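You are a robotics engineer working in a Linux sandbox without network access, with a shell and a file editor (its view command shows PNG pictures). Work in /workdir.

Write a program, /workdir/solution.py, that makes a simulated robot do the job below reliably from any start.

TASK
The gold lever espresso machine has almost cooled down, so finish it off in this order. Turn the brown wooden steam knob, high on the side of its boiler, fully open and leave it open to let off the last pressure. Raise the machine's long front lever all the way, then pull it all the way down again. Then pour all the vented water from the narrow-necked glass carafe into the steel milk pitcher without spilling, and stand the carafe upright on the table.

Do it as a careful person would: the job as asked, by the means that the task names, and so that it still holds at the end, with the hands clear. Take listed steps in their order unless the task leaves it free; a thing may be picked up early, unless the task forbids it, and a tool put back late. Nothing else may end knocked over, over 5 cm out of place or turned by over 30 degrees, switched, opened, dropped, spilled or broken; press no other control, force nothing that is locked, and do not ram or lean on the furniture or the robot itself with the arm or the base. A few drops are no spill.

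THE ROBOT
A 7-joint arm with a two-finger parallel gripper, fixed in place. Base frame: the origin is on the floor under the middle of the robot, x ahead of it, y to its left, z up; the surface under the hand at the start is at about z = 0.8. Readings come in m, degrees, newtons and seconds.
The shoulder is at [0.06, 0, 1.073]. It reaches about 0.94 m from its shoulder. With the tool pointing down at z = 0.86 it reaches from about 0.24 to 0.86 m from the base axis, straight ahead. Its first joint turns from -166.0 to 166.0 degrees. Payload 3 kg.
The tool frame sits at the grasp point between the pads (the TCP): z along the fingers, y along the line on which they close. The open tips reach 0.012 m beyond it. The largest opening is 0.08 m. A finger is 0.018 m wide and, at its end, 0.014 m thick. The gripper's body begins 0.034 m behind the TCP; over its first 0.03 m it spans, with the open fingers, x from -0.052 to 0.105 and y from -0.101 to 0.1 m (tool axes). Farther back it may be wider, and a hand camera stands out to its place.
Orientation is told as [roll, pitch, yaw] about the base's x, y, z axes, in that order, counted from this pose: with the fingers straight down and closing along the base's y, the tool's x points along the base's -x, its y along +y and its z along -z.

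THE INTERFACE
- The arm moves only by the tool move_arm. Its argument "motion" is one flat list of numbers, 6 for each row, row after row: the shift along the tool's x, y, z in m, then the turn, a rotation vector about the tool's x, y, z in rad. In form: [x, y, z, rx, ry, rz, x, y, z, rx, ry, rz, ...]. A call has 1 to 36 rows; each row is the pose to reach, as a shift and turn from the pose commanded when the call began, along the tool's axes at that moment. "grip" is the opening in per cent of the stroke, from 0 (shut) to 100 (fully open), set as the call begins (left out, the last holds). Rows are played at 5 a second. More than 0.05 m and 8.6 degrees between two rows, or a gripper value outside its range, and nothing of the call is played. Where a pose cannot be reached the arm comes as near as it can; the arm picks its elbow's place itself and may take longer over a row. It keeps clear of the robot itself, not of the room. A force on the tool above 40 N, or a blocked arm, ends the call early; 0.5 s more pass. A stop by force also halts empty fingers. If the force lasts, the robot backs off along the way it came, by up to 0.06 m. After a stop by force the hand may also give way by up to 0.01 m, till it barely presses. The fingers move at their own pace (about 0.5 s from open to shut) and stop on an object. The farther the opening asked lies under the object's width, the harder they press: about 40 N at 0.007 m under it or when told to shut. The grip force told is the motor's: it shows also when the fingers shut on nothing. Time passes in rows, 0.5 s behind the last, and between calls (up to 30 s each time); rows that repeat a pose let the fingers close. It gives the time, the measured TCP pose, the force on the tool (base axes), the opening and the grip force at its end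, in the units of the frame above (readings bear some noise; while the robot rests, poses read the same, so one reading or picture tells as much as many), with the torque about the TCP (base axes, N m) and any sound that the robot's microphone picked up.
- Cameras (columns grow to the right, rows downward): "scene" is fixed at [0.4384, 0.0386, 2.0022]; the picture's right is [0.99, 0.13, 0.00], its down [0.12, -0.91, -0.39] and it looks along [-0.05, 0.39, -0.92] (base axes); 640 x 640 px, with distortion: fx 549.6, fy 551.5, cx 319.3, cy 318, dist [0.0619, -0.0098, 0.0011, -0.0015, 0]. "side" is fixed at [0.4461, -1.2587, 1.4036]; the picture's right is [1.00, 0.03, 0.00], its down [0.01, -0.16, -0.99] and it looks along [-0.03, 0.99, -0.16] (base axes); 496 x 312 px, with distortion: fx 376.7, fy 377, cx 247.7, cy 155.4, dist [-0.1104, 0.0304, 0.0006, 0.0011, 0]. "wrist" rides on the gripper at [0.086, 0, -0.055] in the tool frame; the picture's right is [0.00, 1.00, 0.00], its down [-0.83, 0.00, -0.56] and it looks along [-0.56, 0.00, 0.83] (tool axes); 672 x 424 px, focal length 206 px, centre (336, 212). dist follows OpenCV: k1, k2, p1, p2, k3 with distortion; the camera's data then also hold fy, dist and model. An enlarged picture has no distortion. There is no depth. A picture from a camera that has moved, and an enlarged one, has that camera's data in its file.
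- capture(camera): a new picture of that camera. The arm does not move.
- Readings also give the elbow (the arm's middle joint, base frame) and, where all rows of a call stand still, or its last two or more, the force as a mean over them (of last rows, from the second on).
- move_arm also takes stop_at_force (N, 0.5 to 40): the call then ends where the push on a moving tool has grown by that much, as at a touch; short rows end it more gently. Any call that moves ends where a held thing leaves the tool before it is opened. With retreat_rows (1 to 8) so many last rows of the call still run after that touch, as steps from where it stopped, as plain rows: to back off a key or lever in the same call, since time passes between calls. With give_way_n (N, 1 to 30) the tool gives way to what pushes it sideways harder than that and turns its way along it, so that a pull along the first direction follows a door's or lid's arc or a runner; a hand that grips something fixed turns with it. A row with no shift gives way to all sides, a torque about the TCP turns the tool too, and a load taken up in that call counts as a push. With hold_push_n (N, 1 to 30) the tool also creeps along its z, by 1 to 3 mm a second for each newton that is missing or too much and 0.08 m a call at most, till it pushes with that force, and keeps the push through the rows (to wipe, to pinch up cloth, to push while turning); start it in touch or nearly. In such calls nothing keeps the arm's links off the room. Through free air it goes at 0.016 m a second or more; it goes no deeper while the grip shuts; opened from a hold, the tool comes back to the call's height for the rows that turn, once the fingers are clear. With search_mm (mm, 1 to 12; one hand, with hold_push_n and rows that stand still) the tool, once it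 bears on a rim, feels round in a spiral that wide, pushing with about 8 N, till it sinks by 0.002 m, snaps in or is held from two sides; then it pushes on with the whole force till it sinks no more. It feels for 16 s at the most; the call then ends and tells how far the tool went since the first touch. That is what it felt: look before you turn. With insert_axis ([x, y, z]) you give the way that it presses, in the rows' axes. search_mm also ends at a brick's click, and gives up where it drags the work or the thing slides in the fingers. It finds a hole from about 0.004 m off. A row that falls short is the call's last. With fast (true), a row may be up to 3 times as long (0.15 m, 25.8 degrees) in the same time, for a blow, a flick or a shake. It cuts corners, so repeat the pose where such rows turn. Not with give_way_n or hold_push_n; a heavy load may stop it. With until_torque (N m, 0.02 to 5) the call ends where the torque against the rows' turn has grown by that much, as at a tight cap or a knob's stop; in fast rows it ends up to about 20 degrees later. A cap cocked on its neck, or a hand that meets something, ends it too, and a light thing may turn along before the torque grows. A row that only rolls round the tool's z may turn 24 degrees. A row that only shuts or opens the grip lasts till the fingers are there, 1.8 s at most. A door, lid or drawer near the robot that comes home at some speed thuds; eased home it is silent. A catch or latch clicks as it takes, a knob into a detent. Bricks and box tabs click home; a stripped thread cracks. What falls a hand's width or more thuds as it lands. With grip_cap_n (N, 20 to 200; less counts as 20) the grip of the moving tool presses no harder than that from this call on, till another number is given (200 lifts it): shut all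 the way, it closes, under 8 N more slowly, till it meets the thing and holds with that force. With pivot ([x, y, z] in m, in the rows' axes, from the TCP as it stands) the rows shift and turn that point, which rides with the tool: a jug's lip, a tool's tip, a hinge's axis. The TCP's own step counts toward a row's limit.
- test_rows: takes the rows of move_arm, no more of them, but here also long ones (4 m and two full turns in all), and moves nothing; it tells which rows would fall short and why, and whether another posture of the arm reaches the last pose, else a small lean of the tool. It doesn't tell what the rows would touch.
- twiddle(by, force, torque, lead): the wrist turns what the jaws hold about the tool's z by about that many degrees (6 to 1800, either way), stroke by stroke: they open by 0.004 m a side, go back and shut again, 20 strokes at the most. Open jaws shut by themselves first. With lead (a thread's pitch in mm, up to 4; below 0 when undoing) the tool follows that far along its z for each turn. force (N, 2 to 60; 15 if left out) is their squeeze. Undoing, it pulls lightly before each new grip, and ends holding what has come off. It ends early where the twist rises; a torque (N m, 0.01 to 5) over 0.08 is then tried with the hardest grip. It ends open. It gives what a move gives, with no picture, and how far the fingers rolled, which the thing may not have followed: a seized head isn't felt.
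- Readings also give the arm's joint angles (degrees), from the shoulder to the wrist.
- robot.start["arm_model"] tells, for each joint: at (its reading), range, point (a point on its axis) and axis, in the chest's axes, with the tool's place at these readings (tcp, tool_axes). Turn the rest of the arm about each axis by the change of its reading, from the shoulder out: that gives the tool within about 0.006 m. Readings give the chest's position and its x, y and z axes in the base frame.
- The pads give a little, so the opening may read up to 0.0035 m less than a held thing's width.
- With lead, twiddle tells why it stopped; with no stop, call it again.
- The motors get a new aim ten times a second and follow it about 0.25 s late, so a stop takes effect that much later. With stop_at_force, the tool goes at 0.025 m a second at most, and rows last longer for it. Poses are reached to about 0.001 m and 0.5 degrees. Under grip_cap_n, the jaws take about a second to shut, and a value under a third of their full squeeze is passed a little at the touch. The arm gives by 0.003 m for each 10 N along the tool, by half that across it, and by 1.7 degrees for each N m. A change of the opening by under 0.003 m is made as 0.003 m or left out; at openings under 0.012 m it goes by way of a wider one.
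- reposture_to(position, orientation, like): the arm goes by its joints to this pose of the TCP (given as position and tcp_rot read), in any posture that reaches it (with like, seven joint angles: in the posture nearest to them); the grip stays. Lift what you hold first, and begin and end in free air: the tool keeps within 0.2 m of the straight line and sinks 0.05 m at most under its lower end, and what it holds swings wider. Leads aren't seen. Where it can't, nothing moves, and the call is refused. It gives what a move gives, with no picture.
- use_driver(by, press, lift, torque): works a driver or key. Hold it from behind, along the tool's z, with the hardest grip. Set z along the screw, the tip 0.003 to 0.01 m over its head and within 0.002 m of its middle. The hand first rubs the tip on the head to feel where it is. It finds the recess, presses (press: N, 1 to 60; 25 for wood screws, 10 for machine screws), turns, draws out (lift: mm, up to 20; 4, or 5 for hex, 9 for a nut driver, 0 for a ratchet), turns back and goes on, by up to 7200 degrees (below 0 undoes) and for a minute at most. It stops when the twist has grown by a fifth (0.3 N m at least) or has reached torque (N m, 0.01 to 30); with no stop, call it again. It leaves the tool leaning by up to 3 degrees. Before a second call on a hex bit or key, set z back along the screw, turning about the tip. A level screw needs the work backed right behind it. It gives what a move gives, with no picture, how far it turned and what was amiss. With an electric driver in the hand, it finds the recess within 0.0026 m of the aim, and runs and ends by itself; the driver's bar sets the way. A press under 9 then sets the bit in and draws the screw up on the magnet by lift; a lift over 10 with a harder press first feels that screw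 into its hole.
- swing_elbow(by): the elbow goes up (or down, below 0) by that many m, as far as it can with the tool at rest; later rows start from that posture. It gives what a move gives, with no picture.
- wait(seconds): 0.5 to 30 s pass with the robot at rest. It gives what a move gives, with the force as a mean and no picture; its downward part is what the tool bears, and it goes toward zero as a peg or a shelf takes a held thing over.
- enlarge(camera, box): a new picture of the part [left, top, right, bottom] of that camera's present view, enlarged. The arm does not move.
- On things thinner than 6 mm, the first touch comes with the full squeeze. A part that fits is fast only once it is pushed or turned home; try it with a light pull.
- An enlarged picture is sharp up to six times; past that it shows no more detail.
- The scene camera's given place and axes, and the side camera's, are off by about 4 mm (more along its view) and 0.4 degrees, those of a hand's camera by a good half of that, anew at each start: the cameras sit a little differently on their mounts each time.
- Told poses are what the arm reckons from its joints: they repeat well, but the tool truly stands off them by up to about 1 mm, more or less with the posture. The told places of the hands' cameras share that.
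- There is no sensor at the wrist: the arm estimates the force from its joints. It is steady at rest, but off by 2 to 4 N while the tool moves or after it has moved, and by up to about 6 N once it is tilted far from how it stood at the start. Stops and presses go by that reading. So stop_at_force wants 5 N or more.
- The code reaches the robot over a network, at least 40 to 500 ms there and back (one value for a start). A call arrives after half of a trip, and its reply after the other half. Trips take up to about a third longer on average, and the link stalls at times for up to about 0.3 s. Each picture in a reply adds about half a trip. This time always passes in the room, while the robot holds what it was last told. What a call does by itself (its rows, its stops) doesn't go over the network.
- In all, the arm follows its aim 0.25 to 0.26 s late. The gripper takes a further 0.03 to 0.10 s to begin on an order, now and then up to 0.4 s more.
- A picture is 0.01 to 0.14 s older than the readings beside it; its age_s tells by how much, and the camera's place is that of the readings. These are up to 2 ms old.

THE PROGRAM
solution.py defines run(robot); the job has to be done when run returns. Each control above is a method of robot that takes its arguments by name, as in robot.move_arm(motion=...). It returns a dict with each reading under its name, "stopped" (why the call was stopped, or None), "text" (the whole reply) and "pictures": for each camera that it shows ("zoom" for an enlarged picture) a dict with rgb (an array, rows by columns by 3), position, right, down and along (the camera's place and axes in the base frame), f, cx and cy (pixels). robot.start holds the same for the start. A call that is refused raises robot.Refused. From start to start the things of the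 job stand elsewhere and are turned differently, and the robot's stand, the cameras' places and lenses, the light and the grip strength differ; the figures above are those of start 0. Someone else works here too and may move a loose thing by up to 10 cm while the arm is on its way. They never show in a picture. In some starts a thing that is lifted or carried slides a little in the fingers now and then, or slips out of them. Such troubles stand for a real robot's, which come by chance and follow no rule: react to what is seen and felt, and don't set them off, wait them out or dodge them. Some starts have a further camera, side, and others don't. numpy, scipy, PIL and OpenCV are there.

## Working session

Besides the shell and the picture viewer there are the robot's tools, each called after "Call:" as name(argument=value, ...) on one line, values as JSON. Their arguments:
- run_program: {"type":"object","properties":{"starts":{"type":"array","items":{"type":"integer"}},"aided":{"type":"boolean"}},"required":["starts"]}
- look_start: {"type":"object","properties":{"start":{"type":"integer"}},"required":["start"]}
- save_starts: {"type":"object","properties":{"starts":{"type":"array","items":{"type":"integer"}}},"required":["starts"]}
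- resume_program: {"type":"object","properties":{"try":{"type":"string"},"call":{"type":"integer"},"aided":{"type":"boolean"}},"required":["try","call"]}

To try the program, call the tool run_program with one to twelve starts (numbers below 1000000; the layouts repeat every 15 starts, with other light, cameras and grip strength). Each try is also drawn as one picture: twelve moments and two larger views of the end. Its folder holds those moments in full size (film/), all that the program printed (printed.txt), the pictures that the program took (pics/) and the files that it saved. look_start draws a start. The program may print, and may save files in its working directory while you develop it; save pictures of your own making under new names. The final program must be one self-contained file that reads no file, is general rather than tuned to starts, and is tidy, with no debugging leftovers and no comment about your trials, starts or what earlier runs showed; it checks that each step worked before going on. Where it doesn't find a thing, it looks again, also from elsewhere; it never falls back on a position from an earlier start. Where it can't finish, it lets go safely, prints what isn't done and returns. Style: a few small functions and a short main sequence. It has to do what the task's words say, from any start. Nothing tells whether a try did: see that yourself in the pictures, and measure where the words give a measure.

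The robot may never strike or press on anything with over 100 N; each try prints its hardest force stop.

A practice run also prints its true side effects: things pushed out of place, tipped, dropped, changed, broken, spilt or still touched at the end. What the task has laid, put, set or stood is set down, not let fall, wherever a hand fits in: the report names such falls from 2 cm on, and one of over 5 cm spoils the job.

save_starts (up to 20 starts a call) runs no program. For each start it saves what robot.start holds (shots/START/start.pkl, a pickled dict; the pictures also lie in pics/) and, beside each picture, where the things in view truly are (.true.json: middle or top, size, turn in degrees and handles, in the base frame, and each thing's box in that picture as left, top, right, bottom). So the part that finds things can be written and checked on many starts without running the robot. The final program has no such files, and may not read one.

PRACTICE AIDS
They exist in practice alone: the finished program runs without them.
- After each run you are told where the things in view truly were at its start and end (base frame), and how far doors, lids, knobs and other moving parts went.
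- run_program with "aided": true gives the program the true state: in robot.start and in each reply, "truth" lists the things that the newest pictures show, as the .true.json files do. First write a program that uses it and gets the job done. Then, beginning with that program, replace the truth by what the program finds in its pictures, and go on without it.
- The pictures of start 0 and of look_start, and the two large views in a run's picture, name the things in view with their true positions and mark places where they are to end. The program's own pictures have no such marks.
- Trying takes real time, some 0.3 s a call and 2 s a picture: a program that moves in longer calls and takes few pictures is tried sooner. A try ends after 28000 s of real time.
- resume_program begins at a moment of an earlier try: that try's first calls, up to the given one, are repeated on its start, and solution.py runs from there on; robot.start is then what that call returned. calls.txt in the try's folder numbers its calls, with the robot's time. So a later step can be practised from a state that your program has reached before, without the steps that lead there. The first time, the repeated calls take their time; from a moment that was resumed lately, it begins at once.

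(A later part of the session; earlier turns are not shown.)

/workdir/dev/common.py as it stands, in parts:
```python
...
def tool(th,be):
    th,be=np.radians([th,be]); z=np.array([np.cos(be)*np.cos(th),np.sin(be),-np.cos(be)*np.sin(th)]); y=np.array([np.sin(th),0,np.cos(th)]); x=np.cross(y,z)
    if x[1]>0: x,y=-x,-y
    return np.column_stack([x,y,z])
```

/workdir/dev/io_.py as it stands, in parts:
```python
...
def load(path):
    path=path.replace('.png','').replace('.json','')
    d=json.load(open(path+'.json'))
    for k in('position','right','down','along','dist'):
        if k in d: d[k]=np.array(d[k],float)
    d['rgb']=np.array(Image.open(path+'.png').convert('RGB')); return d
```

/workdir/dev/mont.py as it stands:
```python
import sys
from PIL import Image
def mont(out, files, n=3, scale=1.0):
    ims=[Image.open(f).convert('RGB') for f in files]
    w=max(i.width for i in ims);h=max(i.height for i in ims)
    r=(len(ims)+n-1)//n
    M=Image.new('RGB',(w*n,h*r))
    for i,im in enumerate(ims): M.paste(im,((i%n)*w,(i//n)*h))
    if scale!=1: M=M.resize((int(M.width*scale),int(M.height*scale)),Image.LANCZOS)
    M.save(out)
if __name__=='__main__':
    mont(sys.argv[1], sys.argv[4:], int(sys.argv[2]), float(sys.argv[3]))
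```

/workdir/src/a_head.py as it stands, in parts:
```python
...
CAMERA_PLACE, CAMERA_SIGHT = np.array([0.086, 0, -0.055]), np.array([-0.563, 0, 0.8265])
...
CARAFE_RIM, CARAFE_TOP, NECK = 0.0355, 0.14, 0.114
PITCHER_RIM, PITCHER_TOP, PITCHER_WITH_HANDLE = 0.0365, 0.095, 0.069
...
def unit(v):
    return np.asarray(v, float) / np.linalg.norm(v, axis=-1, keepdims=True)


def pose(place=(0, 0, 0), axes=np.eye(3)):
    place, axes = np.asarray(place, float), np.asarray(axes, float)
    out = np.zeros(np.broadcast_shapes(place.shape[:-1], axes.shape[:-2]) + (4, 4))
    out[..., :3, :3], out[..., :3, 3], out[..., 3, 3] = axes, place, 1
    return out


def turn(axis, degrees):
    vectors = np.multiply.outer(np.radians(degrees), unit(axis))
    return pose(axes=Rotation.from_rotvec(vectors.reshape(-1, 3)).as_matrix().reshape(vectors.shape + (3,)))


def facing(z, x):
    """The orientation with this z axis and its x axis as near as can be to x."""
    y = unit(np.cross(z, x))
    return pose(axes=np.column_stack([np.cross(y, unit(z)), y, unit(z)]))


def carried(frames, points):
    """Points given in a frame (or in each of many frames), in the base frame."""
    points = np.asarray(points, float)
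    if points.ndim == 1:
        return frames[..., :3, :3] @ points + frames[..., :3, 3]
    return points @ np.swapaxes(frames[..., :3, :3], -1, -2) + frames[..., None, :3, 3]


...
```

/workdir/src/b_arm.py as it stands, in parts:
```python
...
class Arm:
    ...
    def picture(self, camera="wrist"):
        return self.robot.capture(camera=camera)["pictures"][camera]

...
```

Call:
run_program(starts=[0,1,2], aided=true)

```text
start 0: the program ran to its end; ended at 142 s after 76 calls; force stops 0; side effects: none; picture: runs/009_start0/film.png
truly, at the start (base frame, m): steam knob middle [0.636, 0.707, 1.028], turned to 0.0 degrees (shut 0.0, open 120.0); brew lever middle [0.337, 0.578, 1.048], turned to -0.0 degrees (shut 0.0, open 62.0); glass carafe middle [0.342, 0.166, 0.871], turned -41.0 degrees; milk pitcher middle [0.593, 0.491, 0.847], turned -101.0 degrees; wooden table top [0.812, 0.176, 0.8], turned -45.0 degrees
truly, at the end (base frame, m): steam knob middle [0.636, 0.707, 1.028], turned to 6.6 degrees (shut 0.0, open 120.0); brew lever middle [0.337, 0.577, 1.048], turned to 0.0 degrees (shut 0.0, open 62.0); glass carafe middle [0.342, 0.166, 0.871], turned -45.0 degrees; milk pitcher middle [0.593, 0.491, 0.847], turned -101.0 degrees; wooden table top [0.812, 0.176, 0.8], turned -45.0 degrees; basket box lid middle [0.622, 0.213, 0.864], turned to -0.0 degrees (shut 0.0, open 150.0); espresso cup middle [0.4, 0.344, 0.828], turned -135.0 degrees; basket box middle [0.622, 0.218, 0.832], turned 177.0 degrees; espresso cup middle [0.347, 0.418, 0.828], turned 155.0 degrees; left table drawer middle [0.3, 0.371, 0.707], slid to 0.0 (shut 0.0, open 0.28)
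truly, parts that move: steam knob turns from 0 (shut) to 120 (open) degrees: 0 at the start, 0 to 6.6 on the way, 6.6 at the end; brew lever turns from 0 (shut) to 62 (open) degrees: -0 at the start, -0 to 62 on the way, 0 at the end; piston rod slides from 0 (shut) to 36 (open) mm: -0 at the start, -0 to 33.5 on the way, 0 at the end; steam wand turns from 0 (shut) to 55 (open) degrees: -0 at the start, -0 to -0 on the way, -0 at the end; gauge needle turns from 0 (shut) to 270 (open) degrees: 7.8 at the start, 7.5 to 7.8 on the way, 7.5 at the end; dial turns from 0 (shut) to 355 (open) degrees: 0 at the start, 0 to 0 on the way, 0 at the end; left table drawer slides from 0 (shut) to 280 (open) mm: 0 at the start, 0 to 0 on the way, 0 at the end; basket box lid turns from 0 (shut) to 150 (open) degrees: -0 at the start, -0 to -0 on the way, -0 at the end
0.0389 18.4 [7.3, 4.4, 2.7] [0.06, 0.4, 0.2] None
knob 4.199999999999999
0.0392 18.4 [5.8, 0.7, 2.0] [0.12, 0.39, 0.34] None
knob 6.599999999999998
handle 0.0313
near 59.12871831504669 [-0.7, -2.7, -4.5] None
stop 62.45856693164799 [-0.4, -3.8, -5.5] stopped in row 16: the force on the tool changed by as much as was asked; the commanded pose now lies on the row's line, as far along as the tool got 62.0
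near 3.117578886967981 [2.6, -4.1, 1.9] None
stop 0.17050322778077742 [0.5, -1.3, -2.8] stopped in row 15: the force on the tool changed by as much as was asked; the commanded pose now lies on the row's line, as far along as the tool got 0.0
plan 0.92958070626201 0.20208901220610256 180.0 -75 45 [ 38.  24. -31.  86.  31. 162.  17.] [ 41.  38. -25. 114.  25. 124.  -1.]
solution.py:501: UserWarning: Gimbal lock detected. Setting third angle to zero since it is not possible to uniquely determine all angles.
  take_carafe(arm, room, carafe, pitcher)
neck 0.058 [ 38.  37. -22. 114.  24. 124.   0.]
held [-42.7   0.6   1.5] 0 0.058
pour 0.735434799202771 -75 45
tilt 80 [ 70.  37. -37. 101.  92.  37.   6.] [1.4, -1.2, -2.4] 0.0572
tilt 92 [ 75.  37. -38. 102.  95.  27.  -2.] [2.1, -1.2, -3.8] 0.0572
tilt 104 [ 79.  38. -39. 102. 100.  16. -11.] [1.5, 0.1, -2.6] 0.0572
tilt 126 [ 92.  48. -49.  98. 126.   4. -40.] [1.3, -0.2, -0.6] 0.0572
held [-43.4  -0.4   2.8] 125 0.0572
held [-43.    0.1   2. ] 0 0.0572
stopped in row 16: the force on the tool changed by as much as was asked; the commanded pose now lies on the row's line, as far along as the tool got -0.0010999999999999899

start 1: the program ran to its end; ended at 138 s after 77 calls; force stops 0; side effects: spilled 4 ml or g; something was spilt; picture: runs/009_start1/film.png
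truly, at the start (base frame, m): steam knob middle [0.636, 0.707, 1.028], turned to 0.0 degrees (shut 0.0, open 120.0); brew lever middle [0.337, 0.578, 1.048], turned to -0.0 degrees (shut 0.0, open 62.0); glass carafe middle [0.348, 0.091, 0.871], turned 16.0 degrees; milk pitcher middle [0.587, 0.491, 0.847], turned -56.0 degrees; wooden table top [0.812, 0.176, 0.8], turned -45.0 degrees
truly, at the end (base frame, m): steam knob middle [0.636, 0.707, 1.028], turned to 5.0 degrees (shut 0.0, open 120.0); brew lever middle [0.337, 0.577, 1.048], turned to 0.0 degrees (shut 0.0, open 62.0); glass carafe middle [0.319, 0.098, 0.871], turned 18.0 degrees; milk pitcher middle [0.587, 0.491, 0.847], turned -56.0 degrees; wooden table top [0.812, 0.176, 0.8], turned -45.0 degrees; basket box lid middle [0.562, 0.153, 0.864], turned to -0.0 degrees (shut 0.0, open 150.0); basket box middle [0.562, 0.158, 0.832], turned 177.0 degrees; espresso cup middle [0.339, 0.283, 0.828], turned -135.0 degrees; espresso cup middle [0.286, 0.357, 0.828], turned 155.0 degrees
truly, parts that move: steam knob turns from 0 (shut) to 120 (open) degrees: 0 at the start, 0 to 5 on the way, 5 at the end; brew lever turns from 0 (shut) to 62 (open) degrees: -0 at the start, -0 to 62 on the way, 0 at the end; piston rod slides from 0 (shut) to 36 (open) mm: -0 at the start, -0 to 33.5 on the way, 0 at the end; gauge needle turns from 0 (shut) to 270 (open) degrees: 7.5 at the start, 7.5 to 7.5 on the way, 7.5 at the end; steam wand turns from 0 (shut) to 55 (open) degrees: -0 at the start, -0 to -0 on the way, -0 at the end; dial turns from 0 (shut) to 355 (open) degrees: 0 at the start, 0 to 0 on the way, 0 at the end; basket box lid turns from 0 (shut) to 150 (open) degrees: -0 at the start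, -0 to -0 on the way, -0 at the end
0.0389 18.7 [0.0, -2.2, 1.1] [-0.24, 0.31, 0.2] None
knob 4.100000000000001
0.0391 18.7 [0.0, -1.5, 1.3] [-0.32, 0.27, 0.07] None
knob 5.0
handle 0.0315
near 59.13201257925553 [0.5, -2.9, -5.5] None
stop 62.424824031335405 [-0.6, -2.8, -5.4] stopped in row 16: the force on the tool changed by as much as was asked; the commanded pose now lies on the row's line, as far along as the tool got 62.0
near 3.098908268773558 [-1.7, -1.4, 1.8] None
stop 0.12184390788041988 [-1.6, 1.1, -3.5] stopped in row 15: the force on the tool changed by as much as was asked; the commanded pose now lies on the row's line, as far along as the tool got 0.0
plan 0.9196487711401158 0.2002819926957332 165.0 -60 45 [ 33.  20. -41.  94.  28. 161.  14.] [ 35.  37. -32. 119.  26. 123.  -5.]
solution.py:501: UserWarning: Gimbal lock detected. Setting third angle to zero since it is not possible to uniquely determine all angles.
  take_carafe(arm, room, carafe, pitcher)
neck 0.059 [ 34.  36. -31. 120.  26. 123.  -4.]
held [-42.5   0.3   3.3] 0 0.059
pour 0.7076485453164261 -60 45
tilt 80 [ 75.  39. -43. 102.  96.  40.   5.] [-0.1, 0.9, -3.4] 0.059
tilt 92 [ 80.  39. -44. 104.  98.  29.  -2.] [0.3, 1.9, -1.7] 0.059
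tilt 104 [ 84.  40. -45. 104. 103.  19. -12.] [0.0, 2.2, -1.3] 0.059
tilt 126 [ 96.  51. -54. 100. 124.   6. -35.] [-0.2, 0.3, -2.2] 0.059
held [-40.9  -0.7  15.3] 115 0.059
held [-41.9   0.2  15.7] 14 0.059
stopped in row 12: the force on the tool changed by as much as was asked; the commanded pose now lies on the row's line, as far along as the tool got 0.0027999999999999137

start 2: the program ran to its end; ended at 207 s after 115 calls; force stops 0; side effects: spilled 56 ml or g; something was spilt; picture: runs/009_start2/film.png
truly, at the start (base frame, m): steam knob middle [0.636, 0.707, 1.028], turned to 0.0 degrees (shut 0.0, open 120.0); brew lever middle [0.337, 0.578, 1.048], turned to -0.0 degrees (shut 0.0, open 62.0); glass carafe middle [0.351, 0.096, 0.871], turned -45.0 degrees; milk pitcher middle [0.546, 0.45, 0.847], turned -23.0 degrees; wooden table top [0.812, 0.176, 0.8], turned -45.0 degrees
truly, at the end (base frame, m): steam knob middle [0.636, 0.707, 1.028], turned to 120.0 degrees (shut 0.0, open 120.0); brew lever middle [0.337, 0.578, 1.048], turned to -0.0 degrees (shut 0.0, open 62.0); glass carafe middle [0.327, 0.096, 0.871], turned -42.0 degrees; milk pitcher middle [0.546, 0.45, 0.847], turned -23.0 degrees; wooden table top [0.812, 0.176, 0.8], turned -45.0 degrees; basket box lid middle [0.547, 0.138, 0.864], turned to -0.0 degrees (shut 0.0, open 150.0); basket box middle [0.547, 0.143, 0.832], turned 177.0 degrees; espresso cup middle [0.325, 0.269, 0.828], turned -135.0 degrees; espresso cup middle [0.272, 0.343, 0.828], turned 155.0 degrees
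truly, parts that move: steam knob turns from 0 (shut) to 120 (open) degrees: 0 at the start, 0 to 120 on the way, 120 at the end; brew lever turns from 0 (shut) to 62 (open) degrees: -0 at the start, -0 to 62 on the way, -0 at the end; piston rod slides from 0 (shut) to 36 (open) mm: -0 at the start, -0 to 33.5 on the way, -0 at the end; steam wand turns from 0 (shut) to 55 (open) degrees: -0 at the start, -0 to -0 on the way, -0 at the end; gauge needle turns from 0 (shut) to 270 (open) degrees: 7.8 at the start, 7.5 to 7.8 on the way, 7.5 at the end; dial turns from 0 (shut) to 355 (open) degrees: 0 at the start, 0 to 0 on the way, 0 at the end; basket box lid turns from 0 (shut) to 150 (open) degrees: -0 at the start, -0 to -0 on the way, -0 at the end
0.0391 17.6 [0.3, 1.9, -0.9] [0.21, 0.13, -0.09] None
knob 4.199999999999999
0.0394 18.6 [0.5, 1.5, -0.8] [0.07, 0.23, -0.16] None
knob 14.7
0.0391 17.5 [0.5, -1.6, -1.2] [0.3, 0.13, -0.28] None
knob 22.3
0.0394 18.3 [1.4, 1.7, -1.2] [0.21, 0.35, 0.16] None
knob 32.8
0.0391 17.7 [0.5, -2.2, 0.0] [0.23, 0.31, 0.07] None
knob 40.3
0.0394 18.0 [-0.6, 0.2, -0.9] [0.25, 0.09, -0.22] None
knob 50.9
0.0391 17.9 [-0.2, 2.2, 0.2] [-0.12, -0.02, -0.14] None
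knob 58.8
0.0394 18.5 [0.0, 0.9, -1.7] [0.36, 0.12, -0.16] None
knob 69.5
0.0391 18.3 [0.1, 1.2, 0.6] [-0.06, 0.29, -0.16] None
knob 76.5
0.0394 17.7 [-0.6, 1.7, -0.7] [0.0, -0.13, -0.21] None
knob 87.2
0.0391 17.9 [1.2, 1.0, -1.2] [0.19, 0.04, -0.16] None
knob 94.3
0.0394 18.2 [0.0, 0.6, -0.9] [0.33, 0.02, -0.08] None
knob 104.7
0.0391 18.8 [0.2, 0.9, -0.6] [0.07, 0.05, -0.2] None
knob 112.3
0.0394 18.4 [0.3, 1.4, -0.5] [0.09, 0.14, -0.25] None
knob 120.0
0.0394 19.2 [2.5, 3.4, -0.2] [0.33, -0.08, -0.41] None
knob 120.0
handle 0.0313
near 58.84694303258447 [-3.3, -5.6, -5.8] None
stop 62.49284196941775 [-0.5, -0.5, -1.9] stopped in row 17: the force on the tool changed by as much as was asked; the commanded pose now lies on the row's line, as far along as the tool got 62.0
near 2.825851898934988 [-1.4, -3.8, 1.4] None
stop -0.007684490964081192 [-1.2, 0.7, 0.6] stopped in row 15: the force on the tool changed by as much as was asked; the commanded pose now lies on the row's line, as far along as the tool got -0.0
plan 0.9674367948514242 0.19596788924968253 180.0 -75 45 [ 38.  25. -37.  86.  14. 164.  -2.] [ 41.  39. -31. 115.  17. 124. -10.]
solution.py:501: UserWarning: Gimbal lock detected. Setting third angle to zero since it is not possible to uniquely determine all angles.
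  take_carafe(arm, room, carafe, pitcher)
neck 0.0574 [ 39.  38. -30. 115.  17. 124.  -8.]
held [-44.   -0.3   2.9] 0 0.0574
pour 0.7790662463961187 -75 45
tilt 80 [ 80.  30. -45. 115.  98.  38.  -2.] [-0.8, -0.9, -5.2] 0.0574
tilt 92 [ 86.  30. -47. 115. 103.  28. -11.] [-1.4, -0.3, -4.5] 0.0574
tilt 104 [ 90.  32. -48. 115. 111.  17. -23.] [-1.3, -0.5, -4.3] 0.0574
tilt 126 [106.  46. -61. 112. 137.  10. -48.] [-1.5, -0.4, -3.8] 0.0574
held [-41.3  -0.1  12.7] 116 0.0574
held [-41.5   0.6  13.2] 11 0.0574
stopped in row 14: the force on the tool changed by as much as was asked; the commanded pose now lies on the row's line, as far along as the tool got 0.0020000000000000018
```

View /workdir/runs/009_start2/film.png

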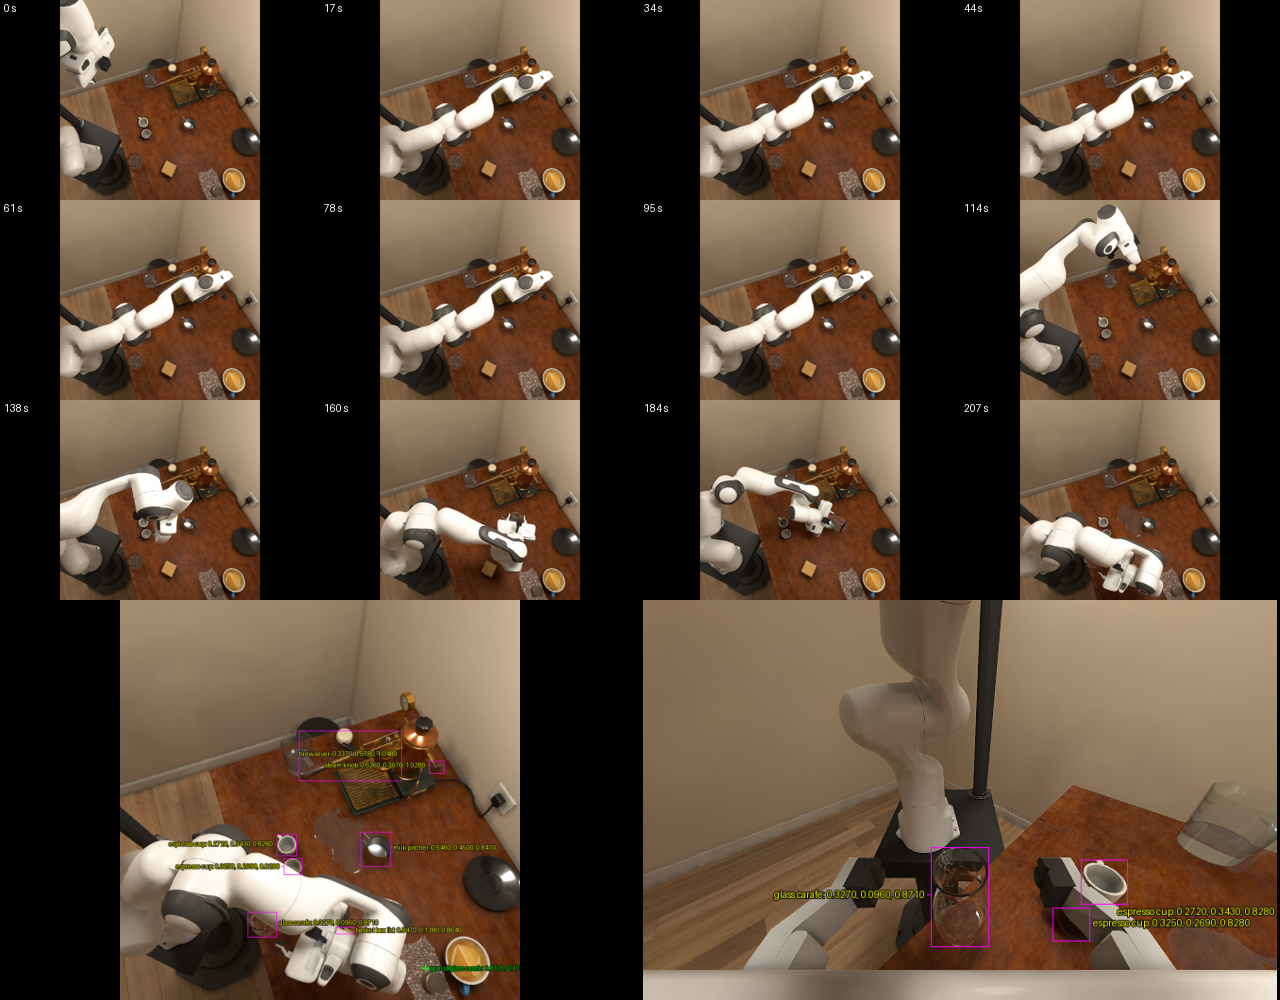

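```bash
cd /workdir; ls runs/009_start2 runs/009_start2/pics runs/009_start2/film; tail -50 runs/009_start2/calls.txt | cut -c1-220
```

```text
runs/009_start2:
calls.txt
film
film.png
log.pkl
pics
printed.txt
solution.py

runs/009_start2/film:
00_0s.png
01_17s.png
02_34s.png
03_44s.png
04_61s.png
05_78s.png
06_95s.png
07_114s.png
08_138s.png
09_160s.png
10_184s.png
11_207s.png

runs/009_start2/pics:
000_scene.json
000_scene.png
000_side.json
000_side.png
000_wrist.json
000_wrist.png
001_zoom.json
001_zoom.png
007_wrist.json
007_wrist.png
008_zoom.json
008_zoom.png
010_zoom.json
010_zoom.png
013_zoom.json
013_zoom.png
017_zoom.json
017_zoom.png
021_zoom.json
021_zoom.png
025_zoom.json
025_zoom.png
029_zoom.json
029_zoom.png
033_zoom.json
033_zoom.png
037_zoom.json
037_zoom.png
041_zoom.json
041_zoom.png
045_zoom.json
045_zoom.png
049_zoom.json
049_zoom.png
053_zoom.json
053_zoom.png
057_zoom.json
057_zoom.png
061_zoom.json
061_zoom.png
065_zoom.json
065_zoom.png
069_zoom.json
069_zoom.png
073_zoom.json
073_zoom.png
081_wrist.json
081_wrist.png
088_wrist.json
088_wrist.png
095_wrist.json
095_wrist.png
100_wrist.json
100_wrist.png
101_scene.json
101_scene.png
102_zoom.json
102_zoom.png
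103_zoom.json
103_zoom.png
106_wrist.json
106_wrist.png
108_wrist.json
108_wrist.png
111_wrist.json
111_wrist.png
113_wrist.json
113_wrist.png
116_wrist.json
116_wrist.png
120_wrist.json
120_wrist.png
121_scene.json
121_scene.png
123_wrist.json
123_wrist.png
126_wrist.json
126_wrist.png
128_wrist.json
128_wrist.png
130_wrist.json
130_wrist.png
133_wrist.json
133_wrist.png
137_wrist.json
137_wrist.png
143_wrist.json
143_wrist.png
66 114.5 s move_arm
67 118.4 s move_arm
68 118.5 s capture
69 124.0 s move_arm
70 127.7 s move_arm
71 129.4 s move_arm
72 131.0 s move_arm
73 131.1 s capture
74 132.4 s move_arm
75 134.1 s reposture_to
76 135.8 s reposture_to
77 137.6 s move_arm
78 137.8 s capture
79 137.9 s capture
80 138.1 s enlarge
81 138.2 s enlarge
82 141.8 s reposture_to
83 142.6 s move_arm
84 142.7 s capture
85 144.4 s move_arm
86 144.5 s capture
87 146.3 s move_arm
88 146.4 s capture
89 148.7 s move_arm
90 148.8 s capture
91 150.6 s move_arm
92 153.4 s move_arm
93 153.5 s capture
94 159.5 s move_arm
95 162.2 s move_arm
96 162.3 s capture
97 162.5 s capture
98 168.9 s move_arm
99 169.0 s capture
100 172.1 s move_arm
101 172.2 s capture
102 175.2 s move_arm
103 175.3 s capture
104 180.4 s move_arm
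105 180.4 s capture
106 184.1 s wait
107 184.2 s capture
108 190.1 s move_arm
109 196.0 s move_arm
110 196.1 s capture
111 198.2 s move_arm
112 201.8 s move_arm
113 203.5 s move_arm
114 206.7 s move_arm
115 206.9 s capture
```

```bash
cd /workdir; p=runs/009_start2/pics; python3 dev/mont.py dev/a.png 3 0.7 $p/113_wrist.png $p/116_wrist.png $p/120_wrist.png $p/123_wrist.png $p/126_wrist.png $p/128_wrist.png $p/130_wrist.png $p/133_wrist.png $p/137_wrist.png; python3 -c "
from PIL import Image
im=Image.open('runs/009_start2/film.png').crop((380,940,520,1000)).resize((840,360),Image.LANCZOS); im.save('dev/b.png')"
```

```text
(no output)
```

View /workdir/dev/a.png

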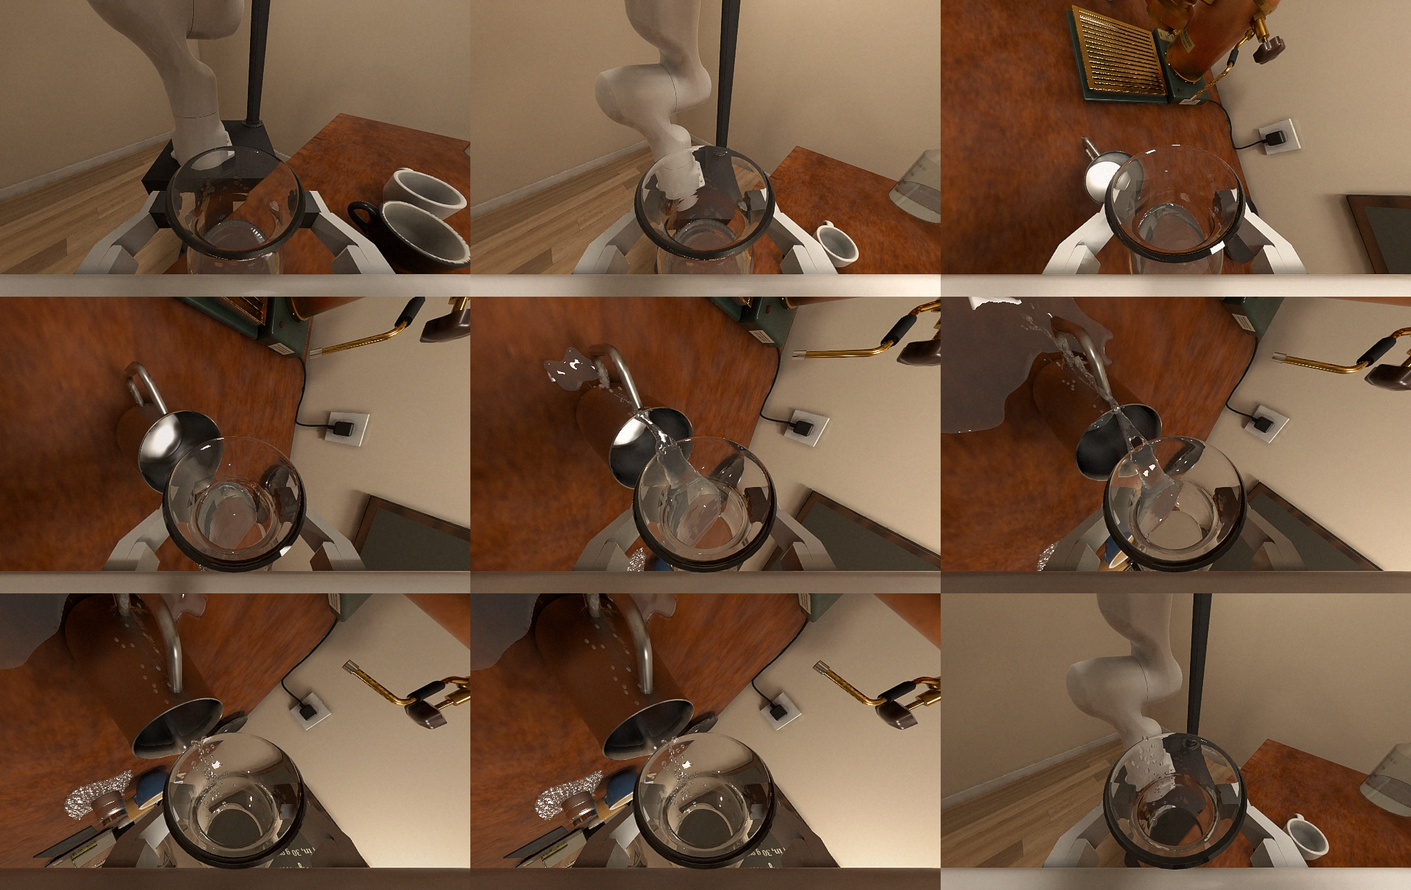

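View /workdir/dev/b.png

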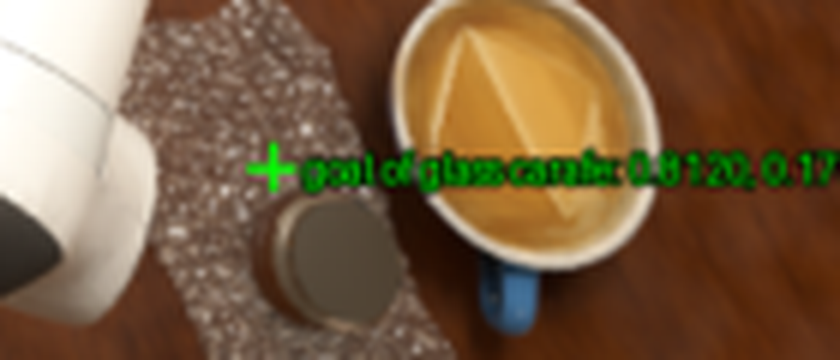

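```bash
cd /workdir; cat dev/io_.py; cat dev/lib.py | head -60; cat runs/009_start2/pics/128_wrist.json; grep -h finger_force -r runs/00[2-8]*/printed.txt | head; cat runs/008_start4/printed.txt | head -40
```

```text
import json, numpy as np
from PIL import Image
def load(path):
    path=path.replace('.png','').replace('.json','')
    d=json.load(open(path+'.json'))
    for k in('position','right','down','along','dist'):
        if k in d: d[k]=np.array(d[k],float)
    d['rgb']=np.array(Image.open(path+'.png').convert('RGB')); return d
import numpy as np, cv2, pickle
from scipy.spatial.transform import Rotation as Rot
np.set_printoptions(precision=4, suppress=True, linewidth=200)
DOWN=np.diag([-1.,1.,-1.])
def unit(v):
    v=np.asarray(v,float); return v/np.linalg.norm(v,axis=-1,keepdims=True)
def turn(axis,deg): return Rot.from_rotvec(unit(axis)*np.radians(deg)).as_matrix()
def frame(z,x):
    z=unit(z); x=unit(np.asarray(x,float)-z*np.dot(x,z)); return np.column_stack([x,np.cross(z,x),z])
def pose_of(r): return np.array(r['position'],float), Rot.from_euler('xyz',r['tcp_rot'],degrees=True).as_matrix()@DOWN
def rpy(R): return [float(a) for a in Rot.from_matrix(R@DOWN).as_euler('xyz',degrees=True)]
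def project(pic,P):
    d=np.asarray(P,float)-pic['position']
    z=d@np.asarray(pic['along']); x=d@np.asarray(pic['right'])/z; y=d@np.asarray(pic['down'])/z
    if pic.get('dist') is not None:
        k1,k2,p1,p2,k3=pic['dist']; r2=x*x+y*y; g=1+r2*(k1+r2*(k2+r2*k3))
        x,y=x*g+2*p1*x*y+p2*(r2+2*x*x), y*g+p1*(r2+2*y*y)+2*p2*x*y
    return np.stack([pic['cx']+pic['f']*x, pic['cy']+pic.get('fy',pic['f'])*y],-1)
def ray(pic,uv):
    uv=np.asarray(uv,float).reshape(-1,1,2)
    K=np.array([[pic['f'],0,pic['cx']],[0,pic.get('fy',pic['f']),pic['cy']],[0,0,1.]])
    n=cv2.undistortPoints(uv,K,np.array(pic.get('dist',np.zeros(5)),float)).reshape(-1,2)
    return np.squeeze(unit(n[:,:1]*np.asarray(pic['right'])+n[:,1:]*np.asarray(pic['down'])+np.asarray(pic['along'])))
def triang(obs):
    A=np.zeros((3,3));b=np.zeros(3)
    for pic,uv in obs:
        d=ray(pic,uv); M=np.eye(3)-np.outer(d,d); A+=M; b+=M@np.asarray(pic['position'])
    return np.linalg.solve(A,b)
class Arm:
    def __init__(s,robot):
        s.robot=robot; s.r=robot.start; s.log=[]; s.cmd=pose_of(s.r)
    @property
    def pose(s): return pose_of(s.r)
    def rows(s,poses,**kw):
        p,R=s.cmd; m=[]
        for q,Q in poses: m+=list(R.T@(q-p))+list(Rot.from_matrix(R.T@Q).as_rotvec())
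        q0=s.r['joint angles']
        s.r=s.robot.move_arm(motion=[float(v) for v in m],**kw)
        s.cmd=s.pose if s.r['stopped'] else poses[-1]
        s.log.append((q0,(p,R),poses,{k:v for k,v in s.r.items() if k not in('pictures',)}))
        return s.r
    def line(s,q,Q,step=0.04,ang=7,start=None):
        p,R=start or s.cmd; rv=Rot.from_matrix(Q@R.T).as_rotvec()
        n=int(max(1,np.ceil(max(np.linalg.norm(q-p)/step,np.degrees(np.linalg.norm(rv))/ang))))
        return [(p+(q-p)*t,Rot.from_rotvec(rv*t).as_matrix()@R) for t in np.arange(1,n+1)/n]
    def follow(s,poses,**kw):
        for i in range(0,len(poses),36):
            r=s.rows(poses[i:i+36],**kw)
            if r['stopped']: break
        return r
    def go(s,q,Q,step=0.04,ang=7,**kw):
        return s.follow(s.line(np.asarray(q,float),Q,step,ang),**kw)
    def sync(s): s.cmd=s.pose
    def repost(s,q,Q,like=None):
        kw={} if like is None else {'like':[float(a) for a in like]}
        s.r=s.robot.reposture_to(position=[float(a) for a in q],orientation=rpy(Q),**kw); s.cmd=(np.array(q),Q); return s.r
    def show(s,tag=''):
        r=s.r; print(tag,'t',r['time_s'],'p',r['position'],'rot',r['tcp_rot'],'F',r['ft_force'],'M',r['moment'],'w',r['width'],'q',r['joint angles'],'stop',r['stopped'],r.get('sound',''))
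    def cap(s,cam='wrist'): return s.robot.capture(camera=cam)['pictures'][cam]
    def zoom(s,pic,cam,P,size):
{"position": [0.4673, 0.449, 0.9746], "right": [0.2157, 0.6917, 0.6892], "down": [0.422, -0.7026, 0.573], "along": [0.8806, 0.1673, -0.4434], "f": 206.1, "cx": 336.0, "cy": 212.0, "age_s": 0.044}finger_force: 0.1
finger_force: 27.5
[('steam knob', [0.0, -0.12, 0.228], None), ('brew lever', [-0.303, 0.0, 0.248], None), ('glass carafe', [-0.519, -0.322, 0.071], [0.083, 0.083, 0.141]), ('milk pitcher', [-0.348, -0.146, 0.047], [0.113, 0.077, 0.095]), ('espresso cup', [-0.5, -0.12, 0.028], [0.084, 0.06, 0.056]), ('measuring jug', [-0.36, 0.16, 0.072], [0.173, 0.12, 0.145]), ('piston rod', [-0.118, 0.0, 0.272], None), ('espresso cup', [-0.515, -0.21, 0.028], [0.084, 0.06, 0.056]), ('portafilter', [-0.158, 0.048, 0.149], [0.182, 0.072, 0.032])]
```

```bash
cd /workdir; p=runs/009_start2/pics; python3 -c "
from PIL import Image
ims=[Image.open('$p/%s_wrist.png'%n).crop((120,0,520,424)).resize((800,848),Image.LANCZOS) for n in (126,128)]
o=Image.new('RGB',(1600,848)); o.paste(ims[0],(0,0)); o.paste(ims[1],(800,0)); o.save('dev/a.png')"
```

```text
(no output)
```

View /workdir/dev/a.png

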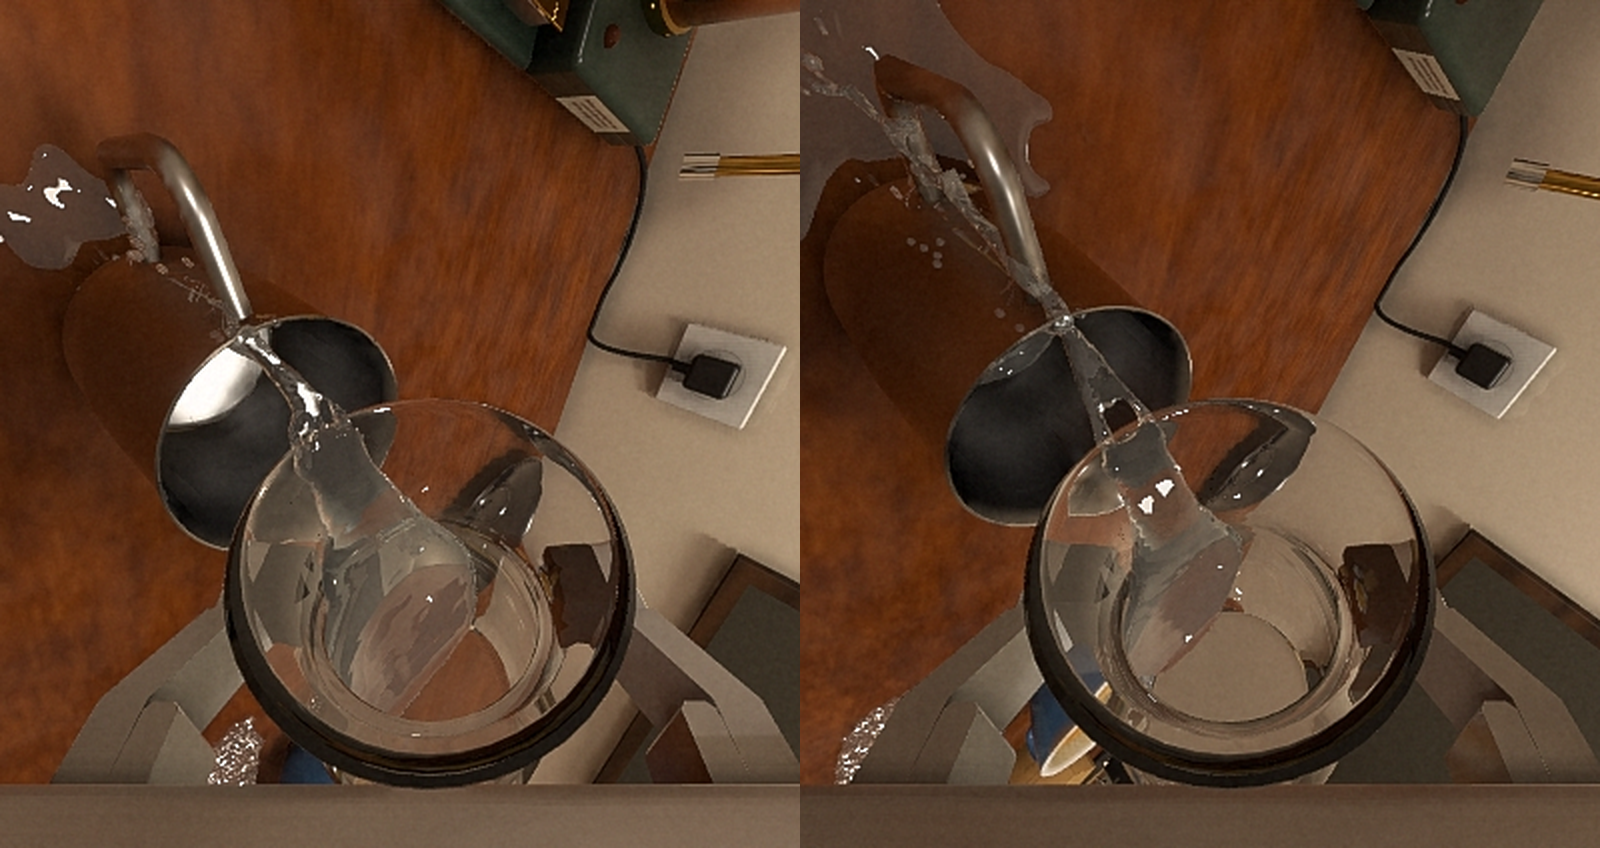

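```bash
cd /workdir; mkdir -p data; cat > src/c_vision.py <<'EOF'

# ---------------------------------------------------------------- seeing

class View:
    """A picture with its camera and a map of its edges' directions."""

    def __init__(self, picture):
        self.picture, self.rgb = picture, picture["rgb"]
        self.eye = np.array(picture["position"], float)
        self.axes = Rotation.from_matrix(np.transpose([picture["right"], picture["down"], picture["along"]])).as_matrix()
        self.maps = {}

    def pixels(self, points):
        """Where points of the base frame show, as column + 1j * row."""
        x, y, z = np.moveaxis((points - self.eye) @ self.axes, -1, 0)
        flat = (x + 1j * y) / np.maximum(z, 1e-3)
        k1, k2, p1, p2, _ = self.picture.get("dist", np.zeros(5))
        square = np.minimum(np.abs(flat) ** 2, 2)
        flat = flat * (1 + k1 * square + k2 * square ** 2 + 2 * (p2 * flat.real + p1 * flat.imag)) + (p2 + 1j * p1) * square
        f = self.picture["f"]
        return self.picture["cx"] - 0.5 + f * flat.real + 1j * (self.picture["cy"] - 0.5 + self.picture.get("fy", f) * flat.imag)

    def scale(self, point):
        """Pixels for each metre at a point."""
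        return self.picture["f"] / max(0.02, (point - self.eye) @ self.axes[:, 2])

    def edges(self, blur):
        """For each pixel, the edge's doubled direction as a vector of length 0 (no edge) to 1."""
        blur = round(np.sqrt(2) ** np.clip(np.round(2 * np.log2(max(blur, 0.5))), -1, 9), 2)
        if not self.maps:
            image = cv2.GaussianBlur(np.sqrt(self.rgb.astype(np.float32) + 8), (0, 0), 0.8)
            across, down = (cv2.Sobel(image, -1, *order, scale=1 / 8) for order in ((1, 0), (0, 1)))
            energy = (across ** 2 + down ** 2).sum(-1)
            doubled = np.stack([(down ** 2 - across ** 2).sum(-1), -2 * (across * down).sum(-1)], -1)
            self.maps[0] = doubled / (energy + max(0.02, 12 * np.median(energy)))[..., None]
        if blur not in self.maps:
            self.maps[blur] = cv2.GaussianBlur(self.maps[0], (0, 0), blur)
        return self.maps[blur]

    def match(self, curves, blur):
        """How well the pieces of curves (points along the last axis but one) lie on edges."""
        pixels = self.pixels(curves)
        middle, way = (pixels[..., 1:] + pixels[..., :-1]) / 2, np.diff(pixels) + 1e-9
        found = sample(self.edges(blur), middle)
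        return ((found[..., 0] + 1j * found[..., 1]) * way.conj() / way).real


def sample(image, pixels):
    """An image's values at pixels; zero outside it."""
    flat = np.resize(pixels.astype(np.complex64).ravel(), (pixels.size // 1024 + 1, 1024))
    values = cv2.remap(image, flat.view(np.float32).reshape(-1, 1024, 2), None, cv2.INTER_LINEAR)
    return values.reshape((-1,) + image.shape[2:])[:pixels.size].reshape(pixels.shape + image.shape[2:])


def fit(views, outline, guess, spread, blur, rounds=14, count=200):
    """The parameters near guess whose outline lies best on the views' edges, and how well it does (0 to 1).

    outline(parameters, eye) gives curves for many sets of parameters; blur is the first tolerance in m.
    """
    random, best = np.random.default_rng(0), np.array(guess, float)
    cover = np.diag(np.square(spread, dtype=float))
    scales = [view.scale(outline(best[None], view.eye).reshape(-1, 3).mean(0)) for view in views]
    for step in range(rounds):
        tried = np.vstack([best, random.multivariate_normal(best, cover, count * (1 if step else 4))])
        scores = np.mean([view.match(outline(tried, view.eye), blur * scale * 0.75 ** step).reshape(len(tried), -1).mean(1)
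                          for view, scale in zip(views, scales)], 0)
        elite = tried[np.argsort(-scores)[:count // 8]]
        best = elite[0]
        cover = 0.15 * cover + 0.85 * (elite - best).T @ (elite - best) / len(elite)
    return best, scores.max()


def ring(radius, height, count=48):
    angles = np.linspace(0, 2 * np.pi, count + 1)
    return np.column_stack([radius * np.cos(angles), radius * np.sin(angles), np.full(count + 1, height)])
EOF
cat > dev/v.py <<'EOF'
import pickle, glob, sys, json, time
exec(open('/workdir/src/a_head.py').read()); exec(open('/workdir/src/b_arm.py').read()); exec(open('/workdir/src/c_vision.py').read())
from PIL import Image
sys.path.insert(0,'/workdir/dev')
from io_ import load
np.set_printoptions(precision=4, suppress=True, linewidth=200)
def logs(run):
    L=pickle.load(open(f'/workdir/runs/{run}/log.pkl','rb'))
    for l in L: l['pic']['rgb']=cv2.imdecode(l['pic']['rgb'],1)
    return L
def tool_of(pic):
    v=View(pic); c=pose(v.eye,np.column_stack([-v.axes[:,1],v.axes[:,0],v.axes[:,2]]))
    return c@np.linalg.inv(pose(CAMERA_PLACE)@facing(CAMERA_SIGHT,X))
def draw(view,curves,k=2,box=None,col=(0,255,0),im=None,dots=True):
    if im is None: im=cv2.resize(view.rgb,None,fx=k,fy=k,interpolation=cv2.INTER_CUBIC)
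    px=(view.pixels(np.asarray(curves))+0.5+0.5j)*k-0.5-0.5j
    for p in px.ravel():
        if np.isfinite(p) and abs(p)<1e4: cv2.circle(im,(int(round(p.real*8)),int(round(p.imag*8))),8,col,-1,cv2.LINE_AA,3)
    return im
def crop(im,view,P,size,k,out=400):
    c=(view.pixels(np.asarray(P,float))+0.5+0.5j)*k; h=size*view.scale(np.asarray(P,float))*k/2; s=out/(2*h)
    return cv2.warpAffine(im,np.array([[s,0,out/2-s*c.real],[0,s,out/2-s*c.imag]]),(out,out),flags=cv2.INTER_AREA if s<1 else cv2.INTER_LINEAR)
def sheet(ims,n,path='/workdir/dev/a.png'):
    h=max(i.shape[0] for i in ims); w=max(i.shape[1] for i in ims); r=-(-len(ims)//n); o=np.zeros((r*h,n*w,3),np.uint8)
    for j,i in enumerate(ims): o[j//n*h:j//n*h+i.shape[0],j%n*w:j%n*w+i.shape[1]]=i
    Image.fromarray(o).save(path)
def label(im,t): cv2.putText(im,str(t),(3,14),0,0.45,(255,255,0),1,cv2.LINE_AA); return im
def true_machine(T):
    k = T["steam knob"]; ey = -unit(k["axis"])
    return pose(np.array(k["centre"]) + 0.12 * ey - [0, 0, 0.228], np.column_stack([np.cross(ey, Z), ey, Z]))
EOF
cat > dev/p1.py <<'EOF'
exec(open('/workdir/dev/v.py').read())
NECK_HOLD = pose(NECK * Z) @ facing(X, Z) @ pose(-0.002 * Z)
ims=[]
for n in (116,120,123,126,128,130):
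    pic=load(f'runs/009_start2/pics/{n}_wrist'); v=View(pic); tool=tool_of(pic)
    def out(p,eye):
        f=tool@pose(p[:,:3])@turn(Y,p[:,3])@np.linalg.inv(NECK_HOLD)
        return carried(f,ring(0.0355,0.139))
    t=time.time(); p,s=fit([v],out,[0,0,0,0],[.004,.002,.004,8],0.002); 
    f=(tool@pose(p[:3])@turn(Y,p[3])@np.linalg.inv(NECK_HOLD))
    def out2(p,eye): return ring(PITCHER_RIM,0.895)+np.pad(p,((0,0),(0,1)))[:,None]
    q,s2=fit([v],out2,[.546,.45],[.015,.015],0.004)
    R=carried(f,ring(0.0355,0.14,360)); lip=R[R[:,2].argmin()]
    print(n,p,round(s,2),q,round(s2,2),'tilt',np.degrees(np.arccos(f[2,2])).round(1),'lip',lip-[*q,0.895],'dir',unit(f[:2,2]),round(time.time()-t,2))
    im=draw(v,out(p[None],0)); im=draw(v,out2(q[None],0),im=im,col=(0,255,255))
    d=unit(np.append(f[:2,2],0))
    for sp,c in((0.2,(255,0,0)),(0.4,(255,0,255)),(0.6,(0,0,255))):
        tt=np.linspace(0,0.15,16)[:,None]; draw(v,lip+d*sp*tt-4.9*tt**2*Z,im=im,col=c)
    ims.append(im[:,300:1000])
sheet(ims[3:5],2)
EOF
python3 dev/p1.py
```

```text
116 [-0.0033 -0.0007  0.0045  3.3881] 0.73 [0.546 0.45 ] 0.0 tilt 3.5 lip [-0.1626 -0.3543  0.1908] dir [0.9998 0.0179] 0.13
120 [-0.0009  0.0009  0.0023  2.9629] 0.61 [0.566  0.4403] 0.45 tilt 47.7 lip [-0.0137  0.006   0.1115] dir [-0.8908  0.4543] 0.05
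123 [ 0.0016  0.0004  0.0027 10.5815] 0.7 [0.5628 0.4406] 0.55 tilt 71.6 lip [-0.016   0.0058  0.0263] dir [-0.9271  0.3749] 0.05
126 [-0.0001 -0.0005  0.0045 12.9831] 0.72 [0.5631 0.4406] 0.48 tilt 81.7 lip [-0.0164  0.0056  0.0197] dir [-0.9373  0.3486] 0.06
128 [ 0.     -0.0004  0.0045 13.0447] 0.74 [0.563  0.4411] 0.53 tilt 93.6 lip [-0.0157  0.007   0.0191] dir [-0.9352  0.3541] 0.06
130 [ 0.     -0.0004  0.0044 12.9144] 0.75 [0.5648 0.4405] 0.63 tilt 115.4 lip [-0.016   0.0085  0.0178] dir [-0.9421  0.3353] 0.06
```

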